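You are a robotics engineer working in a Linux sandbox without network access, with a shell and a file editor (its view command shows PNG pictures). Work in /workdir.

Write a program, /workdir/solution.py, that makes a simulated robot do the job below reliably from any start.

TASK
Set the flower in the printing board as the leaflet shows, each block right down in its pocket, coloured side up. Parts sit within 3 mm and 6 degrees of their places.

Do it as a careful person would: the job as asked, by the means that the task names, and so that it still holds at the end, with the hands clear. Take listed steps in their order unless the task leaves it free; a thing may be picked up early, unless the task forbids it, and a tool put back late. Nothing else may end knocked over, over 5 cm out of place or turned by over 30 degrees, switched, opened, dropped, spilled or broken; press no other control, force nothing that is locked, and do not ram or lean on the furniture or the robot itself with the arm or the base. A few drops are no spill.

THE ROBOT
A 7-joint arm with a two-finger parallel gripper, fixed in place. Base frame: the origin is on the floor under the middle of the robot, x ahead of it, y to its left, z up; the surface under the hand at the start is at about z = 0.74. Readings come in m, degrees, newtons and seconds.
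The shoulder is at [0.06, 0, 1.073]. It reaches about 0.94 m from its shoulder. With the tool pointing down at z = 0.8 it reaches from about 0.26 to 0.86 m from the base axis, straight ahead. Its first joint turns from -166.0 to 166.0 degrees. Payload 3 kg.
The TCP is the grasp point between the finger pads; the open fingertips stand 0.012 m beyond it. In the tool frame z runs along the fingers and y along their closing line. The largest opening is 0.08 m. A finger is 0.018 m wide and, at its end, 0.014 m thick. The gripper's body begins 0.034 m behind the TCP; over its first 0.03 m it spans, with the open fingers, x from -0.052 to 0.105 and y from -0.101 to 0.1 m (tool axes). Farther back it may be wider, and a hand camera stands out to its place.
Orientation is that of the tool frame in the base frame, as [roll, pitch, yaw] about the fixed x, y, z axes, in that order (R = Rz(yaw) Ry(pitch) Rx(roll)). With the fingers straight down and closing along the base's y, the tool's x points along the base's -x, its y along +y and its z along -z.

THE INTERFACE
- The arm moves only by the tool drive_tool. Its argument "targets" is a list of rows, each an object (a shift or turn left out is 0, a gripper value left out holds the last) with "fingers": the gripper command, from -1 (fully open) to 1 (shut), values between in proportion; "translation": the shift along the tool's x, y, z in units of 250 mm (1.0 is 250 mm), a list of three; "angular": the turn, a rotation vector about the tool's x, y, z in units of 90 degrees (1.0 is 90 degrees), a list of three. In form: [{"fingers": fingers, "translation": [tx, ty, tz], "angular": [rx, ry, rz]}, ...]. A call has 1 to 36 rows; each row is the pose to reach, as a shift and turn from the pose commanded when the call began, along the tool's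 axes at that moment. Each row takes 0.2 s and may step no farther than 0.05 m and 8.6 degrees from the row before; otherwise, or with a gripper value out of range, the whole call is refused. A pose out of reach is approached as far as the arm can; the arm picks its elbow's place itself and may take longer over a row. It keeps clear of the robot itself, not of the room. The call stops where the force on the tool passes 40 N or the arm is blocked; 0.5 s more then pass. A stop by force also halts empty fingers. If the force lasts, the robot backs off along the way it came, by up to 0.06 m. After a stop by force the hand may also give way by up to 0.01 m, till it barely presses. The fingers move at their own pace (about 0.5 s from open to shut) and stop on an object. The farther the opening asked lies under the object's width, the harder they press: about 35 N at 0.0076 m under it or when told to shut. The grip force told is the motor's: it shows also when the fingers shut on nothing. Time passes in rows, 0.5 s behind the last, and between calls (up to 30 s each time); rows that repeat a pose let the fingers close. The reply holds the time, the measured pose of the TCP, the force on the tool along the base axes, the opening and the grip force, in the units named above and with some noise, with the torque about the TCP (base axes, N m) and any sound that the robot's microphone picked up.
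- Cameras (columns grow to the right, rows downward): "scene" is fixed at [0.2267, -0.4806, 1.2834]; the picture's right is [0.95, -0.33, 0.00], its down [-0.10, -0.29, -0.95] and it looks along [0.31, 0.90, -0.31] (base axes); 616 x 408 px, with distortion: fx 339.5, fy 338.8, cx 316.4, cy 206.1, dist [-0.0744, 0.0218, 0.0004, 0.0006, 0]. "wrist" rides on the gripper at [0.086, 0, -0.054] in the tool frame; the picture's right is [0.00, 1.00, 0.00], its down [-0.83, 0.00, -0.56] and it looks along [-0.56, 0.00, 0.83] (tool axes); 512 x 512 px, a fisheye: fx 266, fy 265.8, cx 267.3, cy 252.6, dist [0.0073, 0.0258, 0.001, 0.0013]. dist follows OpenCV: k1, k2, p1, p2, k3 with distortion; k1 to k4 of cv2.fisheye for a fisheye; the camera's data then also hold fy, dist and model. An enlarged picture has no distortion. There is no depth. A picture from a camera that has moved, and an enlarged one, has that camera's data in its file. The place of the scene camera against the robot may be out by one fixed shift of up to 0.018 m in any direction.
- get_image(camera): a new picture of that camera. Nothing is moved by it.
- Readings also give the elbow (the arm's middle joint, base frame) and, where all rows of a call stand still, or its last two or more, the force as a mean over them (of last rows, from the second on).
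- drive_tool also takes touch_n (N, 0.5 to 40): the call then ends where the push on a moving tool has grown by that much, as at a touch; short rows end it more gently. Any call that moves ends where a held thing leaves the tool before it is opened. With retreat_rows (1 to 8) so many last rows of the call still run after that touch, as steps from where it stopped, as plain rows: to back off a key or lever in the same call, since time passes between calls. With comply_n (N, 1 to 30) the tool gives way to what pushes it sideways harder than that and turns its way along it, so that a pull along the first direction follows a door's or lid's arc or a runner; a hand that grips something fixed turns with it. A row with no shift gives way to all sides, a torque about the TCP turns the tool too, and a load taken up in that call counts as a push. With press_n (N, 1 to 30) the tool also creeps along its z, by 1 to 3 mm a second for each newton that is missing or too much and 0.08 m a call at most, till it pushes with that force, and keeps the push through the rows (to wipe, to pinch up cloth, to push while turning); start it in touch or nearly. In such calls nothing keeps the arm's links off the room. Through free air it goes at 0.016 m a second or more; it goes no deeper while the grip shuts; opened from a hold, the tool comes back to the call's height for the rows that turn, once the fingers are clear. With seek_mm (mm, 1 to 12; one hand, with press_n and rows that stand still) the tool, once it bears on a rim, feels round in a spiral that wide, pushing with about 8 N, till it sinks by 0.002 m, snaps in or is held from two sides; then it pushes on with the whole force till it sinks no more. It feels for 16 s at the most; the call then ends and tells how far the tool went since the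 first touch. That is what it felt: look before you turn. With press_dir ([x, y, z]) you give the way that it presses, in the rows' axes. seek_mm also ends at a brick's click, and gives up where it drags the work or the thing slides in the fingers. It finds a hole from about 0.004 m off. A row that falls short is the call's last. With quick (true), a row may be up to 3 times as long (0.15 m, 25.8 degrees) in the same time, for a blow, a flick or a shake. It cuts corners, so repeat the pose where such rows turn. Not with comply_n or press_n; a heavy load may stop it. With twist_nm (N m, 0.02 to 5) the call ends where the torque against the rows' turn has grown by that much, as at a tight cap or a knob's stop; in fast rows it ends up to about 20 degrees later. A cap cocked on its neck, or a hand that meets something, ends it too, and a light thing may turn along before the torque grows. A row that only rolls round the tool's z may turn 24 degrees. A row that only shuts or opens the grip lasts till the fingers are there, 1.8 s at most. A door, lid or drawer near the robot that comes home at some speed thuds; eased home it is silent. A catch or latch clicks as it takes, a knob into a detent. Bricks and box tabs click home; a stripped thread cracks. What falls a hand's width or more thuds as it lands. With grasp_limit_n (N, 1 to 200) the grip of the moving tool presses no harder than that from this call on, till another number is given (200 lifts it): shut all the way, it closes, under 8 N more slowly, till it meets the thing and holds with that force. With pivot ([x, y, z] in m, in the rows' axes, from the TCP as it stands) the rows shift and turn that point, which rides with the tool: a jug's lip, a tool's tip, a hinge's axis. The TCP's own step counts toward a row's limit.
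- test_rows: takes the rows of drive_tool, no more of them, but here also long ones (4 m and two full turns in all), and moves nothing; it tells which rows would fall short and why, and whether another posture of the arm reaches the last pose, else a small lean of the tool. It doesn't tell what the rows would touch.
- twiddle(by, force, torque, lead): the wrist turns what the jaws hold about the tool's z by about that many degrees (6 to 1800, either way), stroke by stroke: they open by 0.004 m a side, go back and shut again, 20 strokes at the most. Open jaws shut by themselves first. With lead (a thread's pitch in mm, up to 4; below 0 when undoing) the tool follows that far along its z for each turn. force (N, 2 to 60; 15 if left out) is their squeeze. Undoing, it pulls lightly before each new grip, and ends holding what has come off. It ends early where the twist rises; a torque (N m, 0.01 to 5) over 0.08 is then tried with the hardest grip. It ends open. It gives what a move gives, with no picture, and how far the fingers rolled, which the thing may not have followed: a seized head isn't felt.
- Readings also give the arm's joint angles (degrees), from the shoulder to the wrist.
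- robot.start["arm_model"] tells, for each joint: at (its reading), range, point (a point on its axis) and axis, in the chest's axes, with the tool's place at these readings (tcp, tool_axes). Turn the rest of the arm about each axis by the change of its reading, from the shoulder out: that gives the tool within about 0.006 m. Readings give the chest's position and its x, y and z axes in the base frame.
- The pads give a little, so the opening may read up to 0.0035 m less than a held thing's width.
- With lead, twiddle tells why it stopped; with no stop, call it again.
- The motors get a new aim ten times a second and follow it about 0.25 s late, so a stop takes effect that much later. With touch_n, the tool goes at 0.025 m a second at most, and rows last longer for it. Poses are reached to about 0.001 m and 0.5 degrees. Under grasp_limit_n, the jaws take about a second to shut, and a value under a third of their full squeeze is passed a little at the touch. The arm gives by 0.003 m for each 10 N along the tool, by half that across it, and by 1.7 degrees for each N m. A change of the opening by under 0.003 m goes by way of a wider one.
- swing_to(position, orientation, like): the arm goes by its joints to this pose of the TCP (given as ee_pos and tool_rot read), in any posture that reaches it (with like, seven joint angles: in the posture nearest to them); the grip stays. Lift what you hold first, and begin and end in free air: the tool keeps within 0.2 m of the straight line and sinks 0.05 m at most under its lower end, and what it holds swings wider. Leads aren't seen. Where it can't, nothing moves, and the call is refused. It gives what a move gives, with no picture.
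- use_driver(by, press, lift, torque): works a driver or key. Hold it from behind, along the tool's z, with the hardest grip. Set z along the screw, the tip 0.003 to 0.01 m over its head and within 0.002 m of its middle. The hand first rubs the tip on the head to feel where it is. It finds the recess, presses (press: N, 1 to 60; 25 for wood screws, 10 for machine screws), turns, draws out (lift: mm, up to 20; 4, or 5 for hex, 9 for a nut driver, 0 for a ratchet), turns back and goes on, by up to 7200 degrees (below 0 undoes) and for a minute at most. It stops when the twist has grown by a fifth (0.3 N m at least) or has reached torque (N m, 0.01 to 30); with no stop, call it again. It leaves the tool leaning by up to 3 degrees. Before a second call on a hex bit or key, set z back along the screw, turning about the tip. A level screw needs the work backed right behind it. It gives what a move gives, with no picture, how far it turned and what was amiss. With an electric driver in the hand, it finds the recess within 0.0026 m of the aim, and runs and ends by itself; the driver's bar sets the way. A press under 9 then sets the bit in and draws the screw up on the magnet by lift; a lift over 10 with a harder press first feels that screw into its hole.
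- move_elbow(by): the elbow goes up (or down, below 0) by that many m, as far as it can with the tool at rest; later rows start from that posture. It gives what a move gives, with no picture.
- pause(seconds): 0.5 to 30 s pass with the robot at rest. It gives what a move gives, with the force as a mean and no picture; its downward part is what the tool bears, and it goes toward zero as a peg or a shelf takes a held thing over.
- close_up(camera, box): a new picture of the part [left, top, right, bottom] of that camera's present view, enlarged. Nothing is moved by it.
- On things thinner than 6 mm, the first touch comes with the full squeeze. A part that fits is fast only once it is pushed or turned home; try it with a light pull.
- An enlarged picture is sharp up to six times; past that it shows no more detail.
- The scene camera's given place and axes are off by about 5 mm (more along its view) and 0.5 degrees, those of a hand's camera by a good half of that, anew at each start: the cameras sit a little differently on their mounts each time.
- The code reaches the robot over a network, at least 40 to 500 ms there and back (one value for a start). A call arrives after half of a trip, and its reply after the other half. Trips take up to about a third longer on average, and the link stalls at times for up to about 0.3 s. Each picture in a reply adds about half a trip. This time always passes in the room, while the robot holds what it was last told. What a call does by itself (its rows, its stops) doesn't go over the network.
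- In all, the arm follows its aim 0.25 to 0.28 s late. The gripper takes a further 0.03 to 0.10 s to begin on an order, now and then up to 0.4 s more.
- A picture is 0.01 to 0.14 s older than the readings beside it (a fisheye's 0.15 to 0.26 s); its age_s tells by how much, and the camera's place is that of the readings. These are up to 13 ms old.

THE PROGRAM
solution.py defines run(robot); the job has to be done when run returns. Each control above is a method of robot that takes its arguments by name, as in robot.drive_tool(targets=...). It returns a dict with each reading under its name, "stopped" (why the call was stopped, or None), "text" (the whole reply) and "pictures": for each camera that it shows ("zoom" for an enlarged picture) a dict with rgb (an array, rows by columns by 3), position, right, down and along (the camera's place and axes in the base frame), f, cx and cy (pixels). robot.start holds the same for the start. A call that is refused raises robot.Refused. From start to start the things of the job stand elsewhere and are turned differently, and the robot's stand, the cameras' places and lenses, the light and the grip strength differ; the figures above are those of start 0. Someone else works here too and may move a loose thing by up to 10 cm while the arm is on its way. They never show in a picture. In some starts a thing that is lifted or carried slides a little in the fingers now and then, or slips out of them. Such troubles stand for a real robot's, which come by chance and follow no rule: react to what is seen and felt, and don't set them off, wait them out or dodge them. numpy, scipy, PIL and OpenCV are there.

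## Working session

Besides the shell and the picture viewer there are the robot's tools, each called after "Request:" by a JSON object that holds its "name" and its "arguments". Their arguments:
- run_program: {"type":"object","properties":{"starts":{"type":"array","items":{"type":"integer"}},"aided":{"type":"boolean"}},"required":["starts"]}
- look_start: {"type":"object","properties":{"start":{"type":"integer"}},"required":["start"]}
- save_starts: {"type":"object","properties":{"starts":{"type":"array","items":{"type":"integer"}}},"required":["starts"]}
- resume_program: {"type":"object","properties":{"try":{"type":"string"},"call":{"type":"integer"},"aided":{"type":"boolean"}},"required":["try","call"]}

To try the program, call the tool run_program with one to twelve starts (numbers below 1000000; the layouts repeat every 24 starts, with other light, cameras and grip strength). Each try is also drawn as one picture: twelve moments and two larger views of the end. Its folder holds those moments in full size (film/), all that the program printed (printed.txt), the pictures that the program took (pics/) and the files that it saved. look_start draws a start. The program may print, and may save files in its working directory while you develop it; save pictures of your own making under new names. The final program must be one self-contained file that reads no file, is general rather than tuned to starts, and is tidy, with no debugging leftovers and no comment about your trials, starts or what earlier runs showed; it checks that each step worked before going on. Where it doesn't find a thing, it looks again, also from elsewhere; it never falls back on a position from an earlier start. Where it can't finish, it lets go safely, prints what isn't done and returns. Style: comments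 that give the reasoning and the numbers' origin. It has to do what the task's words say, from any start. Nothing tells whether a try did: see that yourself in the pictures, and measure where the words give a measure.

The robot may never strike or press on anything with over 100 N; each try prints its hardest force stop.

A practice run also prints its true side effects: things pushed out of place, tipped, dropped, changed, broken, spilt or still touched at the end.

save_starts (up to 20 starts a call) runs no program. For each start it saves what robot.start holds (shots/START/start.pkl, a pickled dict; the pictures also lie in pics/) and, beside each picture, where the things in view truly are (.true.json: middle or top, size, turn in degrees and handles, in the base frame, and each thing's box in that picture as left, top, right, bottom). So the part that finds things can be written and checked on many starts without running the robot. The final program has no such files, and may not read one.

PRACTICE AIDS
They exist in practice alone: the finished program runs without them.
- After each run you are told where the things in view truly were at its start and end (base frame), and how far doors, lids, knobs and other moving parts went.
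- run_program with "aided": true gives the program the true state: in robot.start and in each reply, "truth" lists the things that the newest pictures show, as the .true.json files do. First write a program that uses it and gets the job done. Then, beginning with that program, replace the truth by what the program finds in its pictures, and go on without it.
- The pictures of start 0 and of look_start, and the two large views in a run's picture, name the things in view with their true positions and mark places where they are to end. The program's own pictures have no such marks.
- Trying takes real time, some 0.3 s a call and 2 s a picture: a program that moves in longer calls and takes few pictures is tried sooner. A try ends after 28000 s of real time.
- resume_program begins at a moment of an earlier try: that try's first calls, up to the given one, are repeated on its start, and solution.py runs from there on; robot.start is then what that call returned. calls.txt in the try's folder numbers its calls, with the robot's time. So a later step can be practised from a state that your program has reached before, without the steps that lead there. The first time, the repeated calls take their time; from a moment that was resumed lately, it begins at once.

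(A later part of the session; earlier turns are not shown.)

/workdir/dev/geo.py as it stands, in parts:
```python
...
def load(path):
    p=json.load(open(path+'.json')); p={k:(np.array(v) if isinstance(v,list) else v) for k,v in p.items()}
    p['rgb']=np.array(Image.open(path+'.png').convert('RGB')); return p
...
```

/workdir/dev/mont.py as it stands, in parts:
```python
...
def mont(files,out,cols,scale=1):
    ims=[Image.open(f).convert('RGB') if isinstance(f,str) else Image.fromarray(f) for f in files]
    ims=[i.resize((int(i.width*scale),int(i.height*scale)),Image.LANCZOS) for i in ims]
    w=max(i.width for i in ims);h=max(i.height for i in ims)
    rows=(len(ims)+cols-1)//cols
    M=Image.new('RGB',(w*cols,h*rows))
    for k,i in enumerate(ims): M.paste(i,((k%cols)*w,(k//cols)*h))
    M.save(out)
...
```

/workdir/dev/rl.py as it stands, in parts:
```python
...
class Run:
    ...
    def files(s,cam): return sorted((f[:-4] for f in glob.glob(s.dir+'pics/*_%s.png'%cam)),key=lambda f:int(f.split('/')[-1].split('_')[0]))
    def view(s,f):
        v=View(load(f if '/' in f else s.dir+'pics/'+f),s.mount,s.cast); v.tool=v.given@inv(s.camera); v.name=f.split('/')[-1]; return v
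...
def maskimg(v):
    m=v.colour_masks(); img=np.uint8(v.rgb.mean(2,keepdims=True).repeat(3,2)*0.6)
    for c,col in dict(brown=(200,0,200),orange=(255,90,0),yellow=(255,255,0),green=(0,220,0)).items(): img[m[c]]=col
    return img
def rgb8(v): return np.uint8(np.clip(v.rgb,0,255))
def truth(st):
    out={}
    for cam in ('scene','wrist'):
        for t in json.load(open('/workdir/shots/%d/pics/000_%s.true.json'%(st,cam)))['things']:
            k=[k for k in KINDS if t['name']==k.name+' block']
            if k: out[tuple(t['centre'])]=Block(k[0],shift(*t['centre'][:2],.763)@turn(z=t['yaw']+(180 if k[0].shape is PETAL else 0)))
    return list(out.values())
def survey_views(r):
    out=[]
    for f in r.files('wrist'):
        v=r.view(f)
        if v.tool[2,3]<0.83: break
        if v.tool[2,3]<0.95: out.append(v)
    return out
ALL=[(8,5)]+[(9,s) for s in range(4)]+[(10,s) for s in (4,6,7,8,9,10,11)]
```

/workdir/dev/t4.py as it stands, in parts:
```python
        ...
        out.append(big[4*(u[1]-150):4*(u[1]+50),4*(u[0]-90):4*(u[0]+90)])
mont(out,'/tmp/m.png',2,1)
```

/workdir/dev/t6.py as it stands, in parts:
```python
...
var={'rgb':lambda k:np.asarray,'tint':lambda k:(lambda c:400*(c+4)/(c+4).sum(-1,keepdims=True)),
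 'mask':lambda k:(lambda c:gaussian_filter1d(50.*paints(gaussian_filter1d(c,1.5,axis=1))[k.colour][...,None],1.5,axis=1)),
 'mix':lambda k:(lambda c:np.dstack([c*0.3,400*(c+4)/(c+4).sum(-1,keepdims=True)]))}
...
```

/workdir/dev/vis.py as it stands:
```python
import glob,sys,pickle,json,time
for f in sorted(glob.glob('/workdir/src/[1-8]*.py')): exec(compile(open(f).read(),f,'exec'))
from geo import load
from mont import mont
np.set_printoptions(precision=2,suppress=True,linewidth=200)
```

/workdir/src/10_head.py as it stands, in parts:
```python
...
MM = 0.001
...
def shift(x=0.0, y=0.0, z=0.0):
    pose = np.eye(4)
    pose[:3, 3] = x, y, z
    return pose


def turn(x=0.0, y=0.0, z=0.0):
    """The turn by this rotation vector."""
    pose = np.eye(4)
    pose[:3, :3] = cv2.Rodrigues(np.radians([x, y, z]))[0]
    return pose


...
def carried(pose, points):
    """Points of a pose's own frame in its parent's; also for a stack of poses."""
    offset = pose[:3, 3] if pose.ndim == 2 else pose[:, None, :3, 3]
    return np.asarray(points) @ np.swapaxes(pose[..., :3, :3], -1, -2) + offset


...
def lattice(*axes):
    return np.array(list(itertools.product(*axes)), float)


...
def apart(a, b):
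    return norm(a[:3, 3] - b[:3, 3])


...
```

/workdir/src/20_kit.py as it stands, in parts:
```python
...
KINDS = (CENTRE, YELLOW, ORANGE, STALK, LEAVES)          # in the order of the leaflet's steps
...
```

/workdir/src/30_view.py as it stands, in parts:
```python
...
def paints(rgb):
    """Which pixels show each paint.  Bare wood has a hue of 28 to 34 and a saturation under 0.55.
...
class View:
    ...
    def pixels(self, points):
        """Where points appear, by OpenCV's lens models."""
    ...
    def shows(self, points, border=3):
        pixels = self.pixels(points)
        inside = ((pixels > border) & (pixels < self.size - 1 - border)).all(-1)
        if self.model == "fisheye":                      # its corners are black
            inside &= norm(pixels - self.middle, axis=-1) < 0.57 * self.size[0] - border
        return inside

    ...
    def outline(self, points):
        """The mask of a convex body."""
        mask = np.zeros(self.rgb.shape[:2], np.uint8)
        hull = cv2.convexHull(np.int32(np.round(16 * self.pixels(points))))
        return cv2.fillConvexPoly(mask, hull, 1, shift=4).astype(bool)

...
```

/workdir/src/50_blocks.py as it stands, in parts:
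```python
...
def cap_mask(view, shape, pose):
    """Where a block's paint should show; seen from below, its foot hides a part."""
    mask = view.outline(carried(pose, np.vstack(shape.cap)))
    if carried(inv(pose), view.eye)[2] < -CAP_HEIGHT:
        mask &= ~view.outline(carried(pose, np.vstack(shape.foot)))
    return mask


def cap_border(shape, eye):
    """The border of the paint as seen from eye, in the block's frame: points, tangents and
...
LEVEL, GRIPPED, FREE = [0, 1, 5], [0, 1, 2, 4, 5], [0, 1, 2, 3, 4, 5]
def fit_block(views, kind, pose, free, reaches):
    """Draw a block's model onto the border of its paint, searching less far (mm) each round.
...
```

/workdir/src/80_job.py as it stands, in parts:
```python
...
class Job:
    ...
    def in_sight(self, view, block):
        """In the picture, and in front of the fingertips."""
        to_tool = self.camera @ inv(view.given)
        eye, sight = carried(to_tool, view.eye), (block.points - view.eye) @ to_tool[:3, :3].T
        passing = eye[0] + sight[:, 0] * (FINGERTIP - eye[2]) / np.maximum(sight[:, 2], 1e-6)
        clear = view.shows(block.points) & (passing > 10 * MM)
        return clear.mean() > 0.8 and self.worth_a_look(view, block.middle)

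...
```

```bash
cd /workdir/dev; cat > t7.py <<'EOF'
from t6 import *
vis.MEASURE=var['mix']
cases=[]
for n,st in ALL:
    r=Run(n,st); j=Job(R); j.board,j.leaflet,j.camera=r.board,r.leaflet,r.camera
    for v in survey_views(r):
        for b in truth(st):
            b.pose[2,3]=r.board[2,3]+.003
            if j.in_sight(v,b) and v.shows(b.points,8).all():
                pose,a=fit_block([v],b.kind,b.pose@shift(.001,.001)@turn(z=4),LEVEL,(5,3,2,1.5)); cases.append((a,st,v,b,pose))
out=[];o2=[]
for k,c in zip(KINDS,(2,1,1,2,2)):
  q=np.array([(x[0],apart(x[4],x[3].pose)/MM) for x in cases if x[3].kind is k]); print(k.name,np.percentile(q[:,0],(0,10,50)),np.percentile(q[:,1],(50,90,100)))
  for a,st,v,b,pose in sorted([x for x in cases if x[3].kind is k],key=lambda x:x[0])[:c]:
    u=np.clip(v.pixels(b.middle).astype(int),40,470)
    for img,o in ((rgb8(v),out),(maskimg(v),o2)):
        big=cv2.resize(img,None,fx=3,fy=3,interpolation=cv2.INTER_NEAREST)
        pts,_,_=cap_border(b.kind.shape,carried(inv(b.pose),v.eye))
        for w in v.pixels(carried(b.pose,pts))[::4]: cv2.circle(big,tuple(np.int32((w*3+1)*16)),10,(0,255,255),-1,cv2.LINE_AA,4)
        im=big[3*(u[1]-40):3*(u[1]+40),3*(u[0]-40):3*(u[0]+40)].copy(); cv2.putText(im,'%d %.2f'%(st,a),(3,15),0,.5,(255,255,255)); o.append(im)
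mont(out+o2,'/tmp/m.png',8,1)
EOF
python3 t7.py
```

```text
flower centre [0.71 0.84 0.96] [0.76 1.31 1.72]
yellow petal [0.67 0.8  0.99] [0.77 1.52 2.4 ]
orange petal [0.68 0.94 1.  ] [0.62 1.35 2.49]
stalk [0.49 0.75 0.98] [0.85 2.39 3.53]
leaf [0.53 0.62 0.98] [1.04 1.8  3.85]
```

View /tmp/m.png

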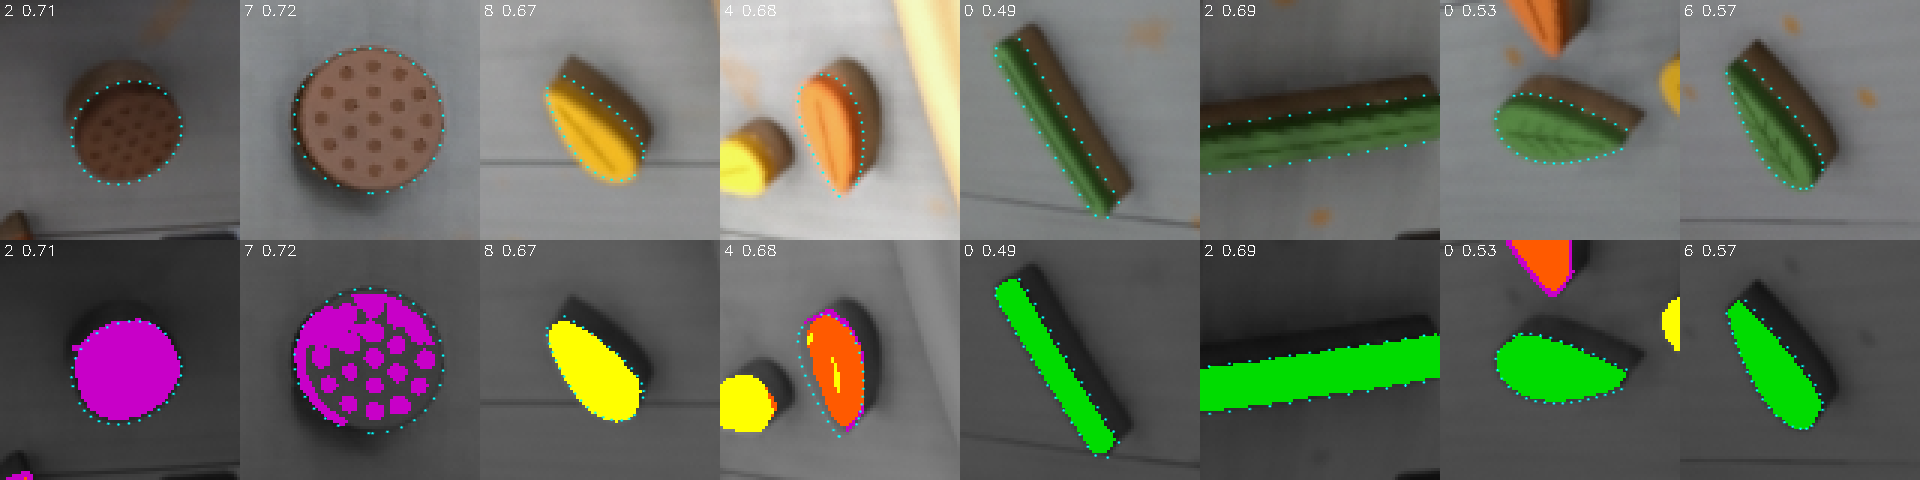

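```bash
cd /workdir/dev; cat > t8.py <<'EOF'
from t6 import *
vis.MEASURE=var['mix']
rng=np.random.default_rng(0)
pix={c:[] for c in ('brown','orange','yellow','green','wood','pocket','foot','table')}
def er(m,k): return cv2.erode(np.uint8(m),np.ones((k,k)))>0
def di(m,k): return cv2.dilate(np.uint8(m),np.ones((k,k)))>0
def take(c,img,m,n=150):
    p=img[m]
    if len(p)>10: pix[c].append(p[rng.integers(0,len(p),n)])
for n,st in ALL:
    r=Run(n,st); j=Job(R); j.board,j.leaflet,j.camera=r.board,r.leaflet,r.camera
    for v in survey_views(r):
        img=cv2.GaussianBlur(v.rgb,(0,0),.8); allb=np.zeros(img.shape[:2],bool)
        for b in truth(st):
            b.pose[2,3]=r.board[2,3]+.003
            allb|=v.outline(b.points)
            if j.in_sight(v,b) and v.shows(b.points,8).all():
                cap=cap_mask(v,b.kind.shape,b.pose); take(b.kind.colour,img,er(cap,5)); take('foot',img,er(v.outline(b.points)&~cap,5))
        for p in r.pockets:
            if j.in_sight(v,p) and v.shows(p.points,8).all():
                m=v.outline(carried(p.pose@shift(z=-.015),p.kind.shape.rim)); take('pocket',img,m); take('wood',img,di(m,9)&~m)
        m=~di(allb|v.outline(carried(r.board,lattice(np.linspace(-.19,.4,20),np.linspace(-.11,.11,10),(0,-.02)))),15); m[290:]=0; m[:,:90]=0; m[:,-90:]=0; take('table',img,m,3000)
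    for f in r.files('zoom')[5:]:
        v=r.view(f); img=cv2.GaussianBlur(v.rgb,(0,0),.8)
        if v.tool[2,3]>.85: continue
        p=min(r.pockets,key=lambda p:norm(p.pose[:2,3]-(v.tool@shift(z=.02))[:2,3])); q=p.pose.copy(); q[2,3]=v.tool[2,3]
        pose,a=max((fit_block([v],p.kind,g,FREE,(4,2,1)) for g in (p.pose,q)),key=lambda f:f[1])
        if a>.6:
            cap=cap_mask(v,p.kind.shape,pose); take(p.kind.colour,img,er(cap,7),400); take('foot',img,er(v.outline(carried(pose,p.kind.shape.hull))&~cap,7),300)
pix={c:np.vstack(p) for c,p in pix.items()}
pickle.dump(pix,open('pix.pkl','wb'))
EOF
python3 t8.py; cat > t9.py <<'EOF'
from rl import *
pix=pickle.load(open('pix.pkl','rb'))
cols=dict(table=(150,150,150),wood=(0,200,255),pocket=(0,0,255),foot=(0,120,120),brown=(200,0,200),orange=(255,60,0),yellow=(220,200,0),green=(0,180,0))
bands=[0,40,70,120,180,235,400]; ims=[]
for lo,hi in zip(bands,bands[1:]):
    im=np.full((500,600,3),255,np.uint8)
    X=lambda h:np.int32(np.interp(h,(0,10,50,140),(0,20,420,599)))
    for h in (15,20,25,30,35,40,45,50,65,100): cv2.line(im,(int(X(h)),0),(int(X(h)),500),(220,220,220)); cv2.putText(im,str(h),(int(X(h))-8,495),0,.4,(0,0,0))
    for s in range(1,10): cv2.line(im,(0,500-50*s),(600,500-50*s),(220,220,220)); cv2.putText(im,'.%d'%s,(0,500-50*s),0,.4,(0,0,0))
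    for c,col in cols.items():
        p=pix[c]; p=p[(p.max(1)>=lo)&(p.max(1)<hi)]
        if not len(p): continue
        h=cv2.cvtColor(np.float32(p[None]),cv2.COLOR_RGB2HSV)[0,:,0]; s=np.ptp(p,axis=1)/(p.max(1)+12)
        im[np.clip(np.int32(499-500*s),0,499),X(h)]=col
    cv2.putText(im,'%d-%d'%(lo,hi),(480,20),0,.6,(0,0,0)); ims.append(im)
mont(ims,'/tmp/m.png',3,1)
for c in cols: print(c,len(pix[c]),{k:round(float(m.mean()),4) for k,m in paints(pix[c][None]).items()})
EOF
python3 t9.py
```

```text
table 297000 {'brown': 0.0, 'orange': 0.0, 'yellow': 0.0, 'green': 0.0001}
wood 17550 {'brown': 0.0, 'orange': 0.0, 'yellow': 0.0, 'green': 0.0}
pocket 17550 {'brown': 0.0083, 'orange': 0.0004, 'yellow': 0.0, 'green': 0.0}
foot 88200 {'brown': 0.0257, 'orange': 0.0056, 'yellow': 0.0, 'green': 0.0018}
brown 13950 {'brown': 0.9761, 'orange': 0.0271, 'yellow': 0.0, 'green': 0.0}
orange 41050 {'brown': 0.0625, 'orange': 0.9963, 'yellow': 0.0001, 'green': 0.0}
yellow 39550 {'brown': 0.0002, 'orange': 0.0025, 'yellow': 0.9962, 'green': 0.0}
green 31900 {'brown': 0.0, 'orange': 0.0, 'yellow': 0.0, 'green': 0.9988}
```

View /tmp/m.png

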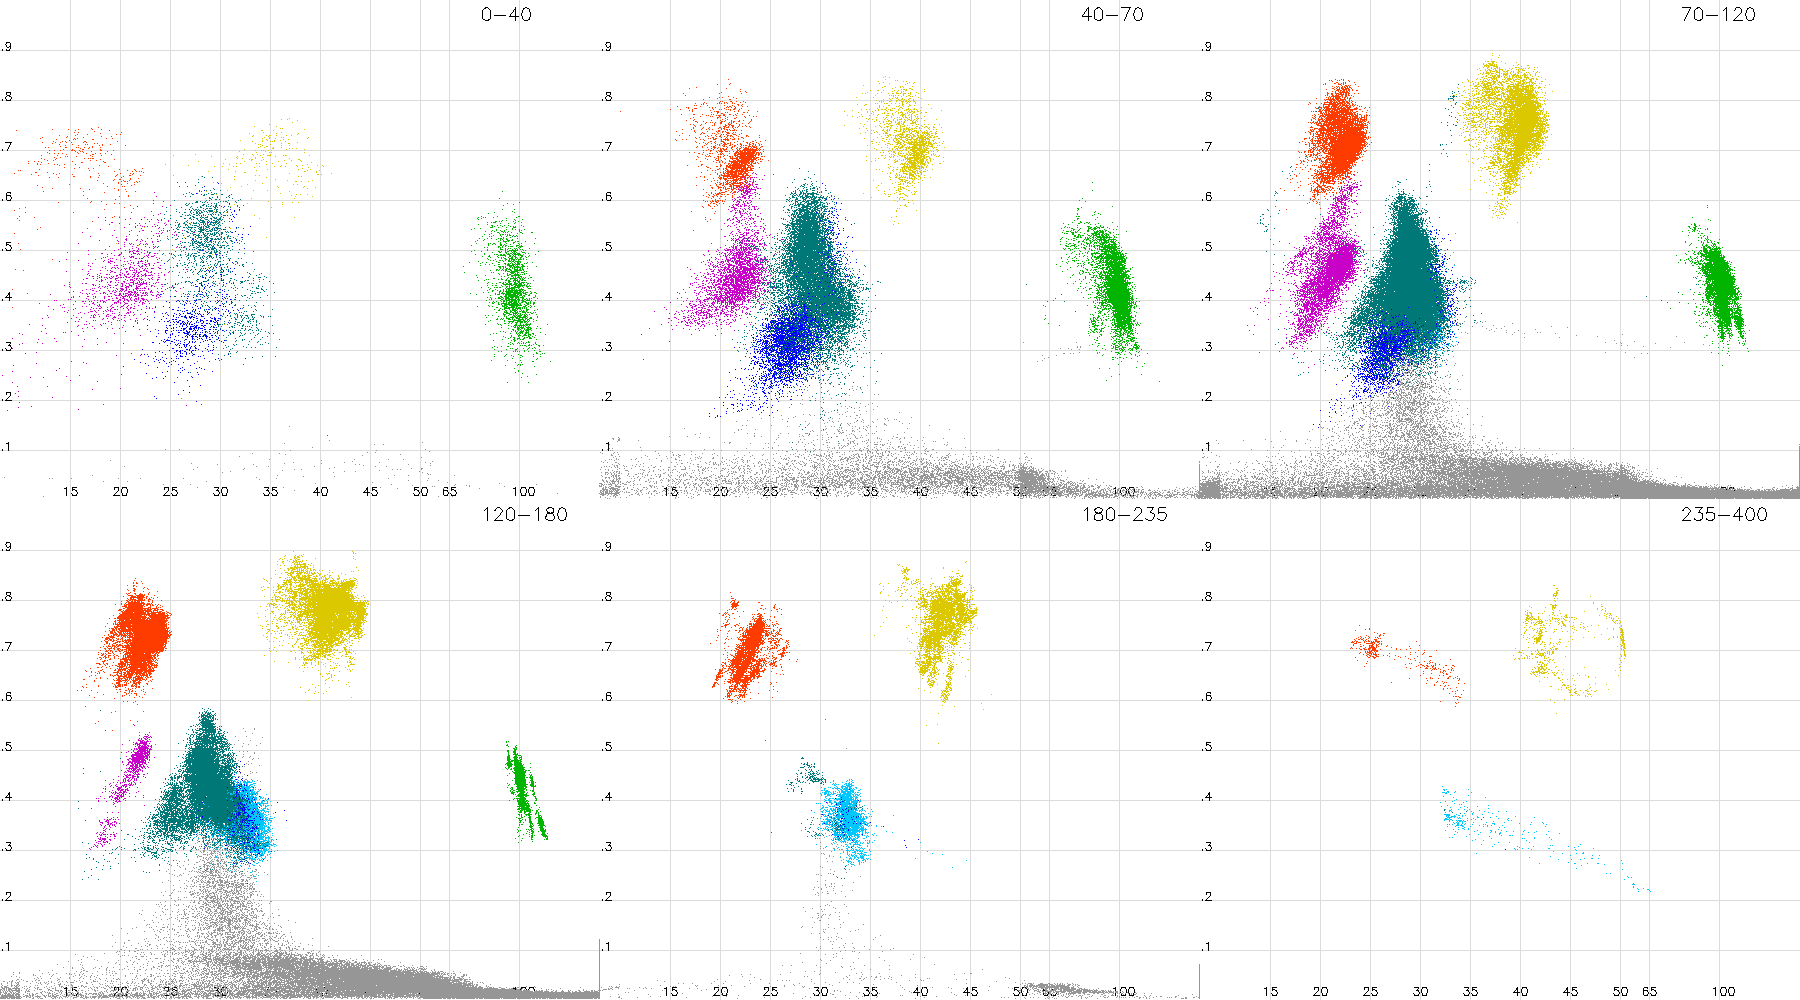

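```bash
cd /workdir && wc -l src/*.py && cat src/10_head.py src/20_kit.py src/30_view.py
```

```text
   82 src/10_head.py
  100 src/20_kit.py
  125 src/30_view.py
  102 src/40_board.py
  150 src/50_blocks.py
  134 src/60_arm.py
  163 src/70_plan.py
  424 src/80_job.py
    8 src/90_run.py
 1288 total
"""Set the ten blocks of the printing flower into their pockets, as the leaflet shows.

The pockets leave only 0.7 mm of play a side, and the hand camera sits a few mm off its given
place.  So the camera is first calibrated on the board, which is screwed down.  Then each block
is measured where it lies, again in the fingers over its pocket, felt down to the pocket's floor
and checked by sight.  Lengths are in m, angles in degrees, and a pose is a 4 x 4 matrix.
"""
import itertools
from collections import Counter, namedtuple

import cv2
import numpy as np
from numpy.linalg import inv, norm
from scipy.interpolate import CubicSpline
from scipy.ndimage import gaussian_filter1d
from scipy.optimize import least_squares
from scipy.spatial.transform import Rotation

MM = 0.001


class GiveUp(Exception):
    """The job can't be carried on."""


# ---------------------------------------------------------------------------------- geometry

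def shift(x=0.0, y=0.0, z=0.0):
    pose = np.eye(4)
    pose[:3, 3] = x, y, z
    return pose


def turn(x=0.0, y=0.0, z=0.0):
    """The turn by this rotation vector."""
    pose = np.eye(4)
    pose[:3, :3] = cv2.Rodrigues(np.radians([x, y, z]))[0]
    return pose


def rotation_vector(pose):
    return Rotation.from_matrix(pose[:3, :3]).as_rotvec(degrees=True)


def carried(pose, points):
    """Points of a pose's own frame in its parent's; also for a stack of poses."""
    offset = pose[:3, 3] if pose.ndim == 2 else pose[:, None, :3, 3]
    return np.asarray(points) @ np.swapaxes(pose[..., :3, :3], -1, -2) + offset


def at_height(points, z):
    points = np.asarray(points, float)
    return np.concatenate([points, np.full(points.shape[:-1] + (1,), z)], -1)


def unit(vectors):
    return vectors / (norm(vectors, axis=-1, keepdims=True) + 1e-12)


def lattice(*axes):
    return np.array(list(itertools.product(*axes)), float)


def yaw_of(pose):
    return np.degrees(np.arctan2(pose[..., 1, 0], pose[..., 0, 0]))


def tilt_of(pose):
    return np.degrees(np.arccos(np.clip(pose[..., 2, 2], -1, 1)))


def apart(a, b):
    return norm(a[:3, 3] - b[:3, 3])


def between(a, b, part):
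    """The pose so far along the straight way from a to b."""
    pose = a @ turn(*(part * rotation_vector(inv(a) @ b)))
    pose[:3, 3] += part * (b[:3, 3] - a[:3, 3])
    return pose


# ----------------------------------------------------------------------------------- the kit
# Its sizes are measured in calibrated close-ups, its heights by touch.

TABLE_Z = 0.74               # as given; only for the first search, then the board tells it
BOARD_THICKNESS = 20 * MM
POCKET_DEPTH = 8 * MM
PLAY = 0.7 * MM              # between a block and its pocket's wall
BLOCK_HEIGHT = 23 * MM
CAP_HEIGHT = 9 * MM
# A block is a wooden foot under a coloured cap with a small bevel.  The cap's three edges, as
# (inset from the foot's outline, z):
CAP_EDGES = ((1.2 * MM, 0.0), (0.0, -1.2 * MM), (0.0, -CAP_HEIGHT))


class Shape:
    """A block's outline.  Its frame: the middle of the top face, x to the tip, z up."""

    def __init__(self, half_rim, fitting_turns):
        """half_rim: points (mm) on one side of the pocket's rim, from the tip to the other end."""
        half = np.array(half_rim, float) * MM
        loop = np.vstack([half, half[-2:0:-1] * (1, -1), half[:1]])
        run = np.r_[0, np.cumsum(norm(np.diff(loop, axis=0), axis=1))]
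        curve = CubicSpline(run, loop, bc_type="periodic")
        along = np.linspace(0, run[-1], 120, endpoint=False)
        self.tangents = at_height(unit(curve(along, 1)), 0)
        self.normals = np.cross(self.tangents, (0, 0, 1))
        self.rim = at_height(curve(along), 0)
        self.cap = [self.ring(*edge) for edge in CAP_EDGES]
        self.foot = [self.ring(0, -CAP_HEIGHT), self.ring(0, -BLOCK_HEIGHT)]
        self.hull = np.vstack([self.ring(0, 0), self.foot[1]])[::3]
        self.fitting_turns = fitting_turns
        # The painted surface in pieces: their middles, and normals that are as long as their areas.
        cell, edge = 4 * MM, np.float32(self.cap[1][:, :2])
        top = [place for place in cell * lattice(*[np.arange(-12.5, 13)] * 2)
               if cv2.pointPolygonTest(edge, tuple(place), False) > 0]
        self.skin = np.vstack([at_height(top, 0), self.ring(0, -0.2 * CAP_HEIGHT)[::4],
                               self.ring(0, -0.8 * CAP_HEIGHT)[2::4]])
        self.areas = np.vstack([[(0, 0, cv2.contourArea(edge) / len(top))] * len(top),
                                *(self.normals[first::4] * along[4] * CAP_HEIGHT / 2 for first in (0, 2))])
        self.middle = at_height(np.mean(top, 0), -BLOCK_HEIGHT / 2)      # its centre of mass

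    def ring(self, inset, z):
        return self.rim - (PLAY + inset) * self.normals + (0, 0, z)


def slot(length, width):
    """Half the rim of a slot with round ends; a circle if it is as long as wide."""
    angles = np.linspace(0, np.pi / 2, 9)[:-1]
    straight = (length - width) / 2
    end = np.c_[straight + width / 2 * np.cos(angles), width / 2 * np.sin(angles)]
    side = [(x, width / 2) for x in np.linspace(straight, -straight, int(straight) + 1)]
    return np.vstack([end, side, end[::-1] * (-1, 1)])


DISC = Shape(slot(39.3, 39.3), range(0, 360, 30))
BAR = Shape(slot(95.2, 15.6), (0, 180))
PETAL = Shape([(27.64, 0), (27.36, 1.13), (26.74, 2.07), (25.15, 3.53), (21.32, 5.86),
               (15.21, 8.69), (7.87, 11.45), (0.31, 13.54), (-7.47, 14.6), (-14.17, 14.17),
               (-19.52, 12.51), (-23.97, 9.17), (-26.82, 4.42), (-27.59, 0)], (0,))
LEAF = Shape([(34.74, 0), (34.1, 1.31), (33.09, 2.14), (31.24, 3.11), (26.25, 5.29),
              (18.65, 8.22), (9.65, 11.3), (0.5, 13.89), (-8.88, 15.41), (-17.02, 15.51),
              (-23.66, 14.11), (-29.49, 10.71), (-33.42, 5.3), (-34.56, 0)], (0,))

Kind = namedtuple("Kind", "name shape colour count")
CENTRE = Kind("flower centre", DISC, "brown", 1)
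YELLOW = Kind("yellow petal", PETAL, "yellow", 3)
ORANGE = Kind("orange petal", PETAL, "orange", 3)
STALK = Kind("stalk", BAR, "green", 1)
LEAVES = Kind("leaf", LEAF, "green", 2)
KINDS = (CENTRE, YELLOW, ORANGE, STALK, LEAVES)          # in the order of the leaflet's steps

# The board's frame: on its top face in the middle of the flower, x away from the stalk.
BOARD_CORNERS = at_height([(-0.185, -0.1), (0.085, -0.1), (0.085, 0.1), (-0.185, 0.1)], 0)
BOARD_MIDDLE = BOARD_CORNERS.mean(0)
PETAL_ANGLES = range(30, 360, 60)
RIMS = ([(DISC, shift())]
        + [(PETAL, turn(z=angle) @ shift(55 * MM) @ turn(z=180)) for angle in PETAL_ANGLES]
        + [(BAR, shift(-126 * MM))]
        + [(LEAF, shift(-134 * MM, side * 52 * MM) @ turn(z=side * 60)) for side in (1, -1)])

# The leaflet's frame: on the table under the middle of its lower edge, x to its back.  On the
# card, places are (to the right, up) from there.
LEAFLET_SIZE = (0.425, 0.305)
LEAFLET_LEAN = 31
LEAFLET_DRAWINGS = MM * np.array([                       # the corners of its eight brown boards
    [(-174, 248), (-107, 233), (-132, 160), (-195, 177)],
    [(-102, 241), (-2, 218), (-2, 141), (-102, 141)],
    [(29, 232), (97, 219), (72, 145), (4, 159)], [(131, 234), (198, 220), (173, 146), (106, 160)],
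    [(-193, 108), (-104, 108), (-106, 8), (-203, 26)], [(-74, 102), (-6, 89), (-31, 15), (-98, 29)],
    [(28, 114), (96, 100), (71, 27), (3, 41)], [(112, 116), (190, 116), (190, 12), (112, 12)]])
DRAWN_FLOWER = MM * np.array((151, 83))                  # in the drawing "from above"
DRAWN_PETAL_RADIUS = 24 * MM


def on_card(places):
    """Places on the card as points of the leaflet's frame."""
    lean = np.radians(LEAFLET_LEAN)
    return np.asarray(places) @ [(0, -1, 0), (np.sin(lean), 0, np.cos(lean))] + (0, 0, 3 * MM)


# ---------------------------------------------------------------------------------- pictures

def colour_cast(rgb):
    """The camera's tint, from all that is nearly grey: mostly the table."""
    pixels = rgb[::4, ::4].reshape(-1, 3).astype(float)
    high, low = pixels.max(1), pixels.min(1)
    grey = pixels[(high > 50) & (high < 250) & (low > 0.75 * high)]
    return np.median(grey / grey.mean(1, keepdims=True), 0) if len(grey) else np.ones(3)


def paints(rgb):
    """Which pixels show each paint.  Bare wood has a hue of 28 to 34 and a saturation under 0.55.
    The paints' are: brown 20, 0.45; orange 23, 0.75; yellow 42, 0.8 (58, 0.5 if overexposed);
    green 100, 0.45.  The 12 grey levels that are added keep shadows from looking coloured."""
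    hue = cv2.cvtColor(np.float32(rgb), cv2.COLOR_RGB2HSV)[..., 0]
    saturation = np.ptp(rgb, axis=-1) / (rgb.max(-1) + 12)
    return {"brown": (hue < 25) & (saturation > 0.33) & (saturation < 0.65),
            "orange": (hue < 34) & (saturation >= 0.6),
            "yellow": (hue >= 34) & (hue < 65) & (saturation > np.interp(hue, (36, 46), (0.6, 0.42))),
            "green": (hue >= 65) & (hue < 135) & (saturation > 0.27)}


class View:
    """A picture with its camera's lens and pose (x right, y down, z ahead)."""

    def __init__(self, picture, mount=np.eye(4), cast=None):
        self.cast = colour_cast(picture["rgb"]) if cast is None else cast
        self.rgb = np.float32(picture["rgb"] / self.cast)
        self.size = np.array(self.rgb.shape[1::-1])
        axes = np.transpose([picture["right"], picture["down"], picture["along"]])
        self.given = shift(*picture["position"])
        self.given[:3, :3] = Rotation.from_matrix(axes).as_matrix()
        self.mount = mount
        self.focal = np.array([picture["f"], picture.get("fy", picture["f"])])
        self.middle = np.array([picture["cx"], picture["cy"]])
        self.model, self.dist = picture.get("model"), picture.get("dist")

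    @property
    def pose(self):
        return self.given @ self.mount

    @property
    def eye(self):
        return self.pose[:3, 3]

    def pixels(self, points):
        """Where points appear, by OpenCV's lens models."""
        local = carried(inv(self.pose), points)
        flat, ahead = local[..., :2], local[..., 2:]
        if self.model == "fisheye":
            angle = np.arctan2(norm(flat, axis=-1, keepdims=True), ahead)
            flat = unit(flat) * angle * np.polyval([*self.dist[3::-1], 1], angle ** 2)
        else:
            flat = flat / np.maximum(ahead, 1e-3)
            if self.dist is not None:
                k1, k2, p1, p2, k3 = self.dist
                r2 = (flat ** 2).sum(-1, keepdims=True)
                flat = (flat * (np.polyval([k3, k2, k1, 1], r2) + 2 * flat @ [[p2], [p1]])
                        + r2 * (p2, p1))
        return np.clip(flat * self.focal + self.middle, -9999, 9999)

    def rays(self, pixels):
        """The directions in which pixels look."""
        flat = (np.reshape(pixels, (-1, 1, 2)) - self.middle) / self.focal
        if self.dist is not None:
            lens = cv2.fisheye if self.model == "fisheye" else cv2
            flat = lens.undistortPoints(flat, np.eye(3), np.array(self.dist, float))
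        return unit(at_height(flat[:, 0], 1)) @ self.pose[:3, :3].T

    def on_level(self, pixels, z):
        rays = self.rays(pixels)
        return self.eye + rays * (z - self.eye[2]) / np.minimum(rays[:, 2:], -1e-3)

    def shows(self, points, border=3):
        pixels = self.pixels(points)
        inside = ((pixels > border) & (pixels < self.size - 1 - border)).all(-1)
        if self.model == "fisheye":                      # its corners are black
            inside &= norm(pixels - self.middle, axis=-1) < 0.57 * self.size[0] - border
        return inside

    def sample(self, points, image=None):
        """The picture's colours, or another image's values, at a 2-D array of points."""
        pixels = np.float32(self.pixels(points))
        return cv2.remap(self.rgb if image is None else image, pixels, None, cv2.INTER_LINEAR)

    def outline(self, points):
        """The mask of a convex body."""
        mask = np.zeros(self.rgb.shape[:2], np.uint8)
        hull = cv2.convexHull(np.int32(np.round(16 * self.pixels(points))))
        return cv2.fillConvexPoly(mask, hull, 1, shift=4).astype(bool)

    def colour_masks(self):
        return paints(cv2.GaussianBlur(self.rgb, (0, 0), 0.8))


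def find_edges(view, points, tangents, outward, reach, weigh, measure=np.asarray):
    """Search the picture across a model's outline, up to `reach` either way.

    weigh(inner colours, outer colours) tells how much a step looks like the edge sought.  Gives
    which points found one, and the normals of the planes through the camera and these edges.
    """
    sight = points - view.eye
    across = unit(np.cross(tangents, sight))
    across *= np.sign((across * outward).sum(1, keepdims=True))
    per_metre = norm(view.pixels(points + MM * across) - view.pixels(points), axis=1) / MM
    step = 0.5 / max(np.median(per_metre), 100)          # half a pixel
    side = 5                                             # steps from an edge to clean colour
    count = int(max(reach / step, 4)) + side
    offsets = step * np.arange(-count, count + 1)
    lines = points[:, None] + across[:, None] * offsets[:, None]
    colours = view.sample(lines)
    slope = norm(gaussian_filter1d(measure(colours), 1.5, axis=1, order=1), axis=2)[:, side:-side]
    smooth = gaussian_filter1d(colours, 1.5, axis=1)
    score = slope * weigh(smooth[:, :-2 * side], smooth[:, 2 * side:])
    rows, last = np.arange(len(points)), slope.shape[1] - 2
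    best = np.clip(score.argmax(1), 1, last)
    found = (score[rows, best] > 0.5) & view.shows(lines[:, [0, -1]]).all(1)
    for _ in range(2):                                   # on to the slope's own peak
        best = np.clip(best - 1 + np.argmax([slope[rows, best + k] for k in (-1, 0, 1)], 0), 1, last)
    before, peak, after = (slope[rows, best + k] for k in (-1, 0, 1))
    fraction = np.clip((before - after) / (2 * np.minimum(before - 2 * peak + after, -1e-6)), -1, 1)
    edges = sight + across * (offsets[best + side] + step * fraction)[:, None]
    return found, unit(np.cross(tangents, edges))[found]
```

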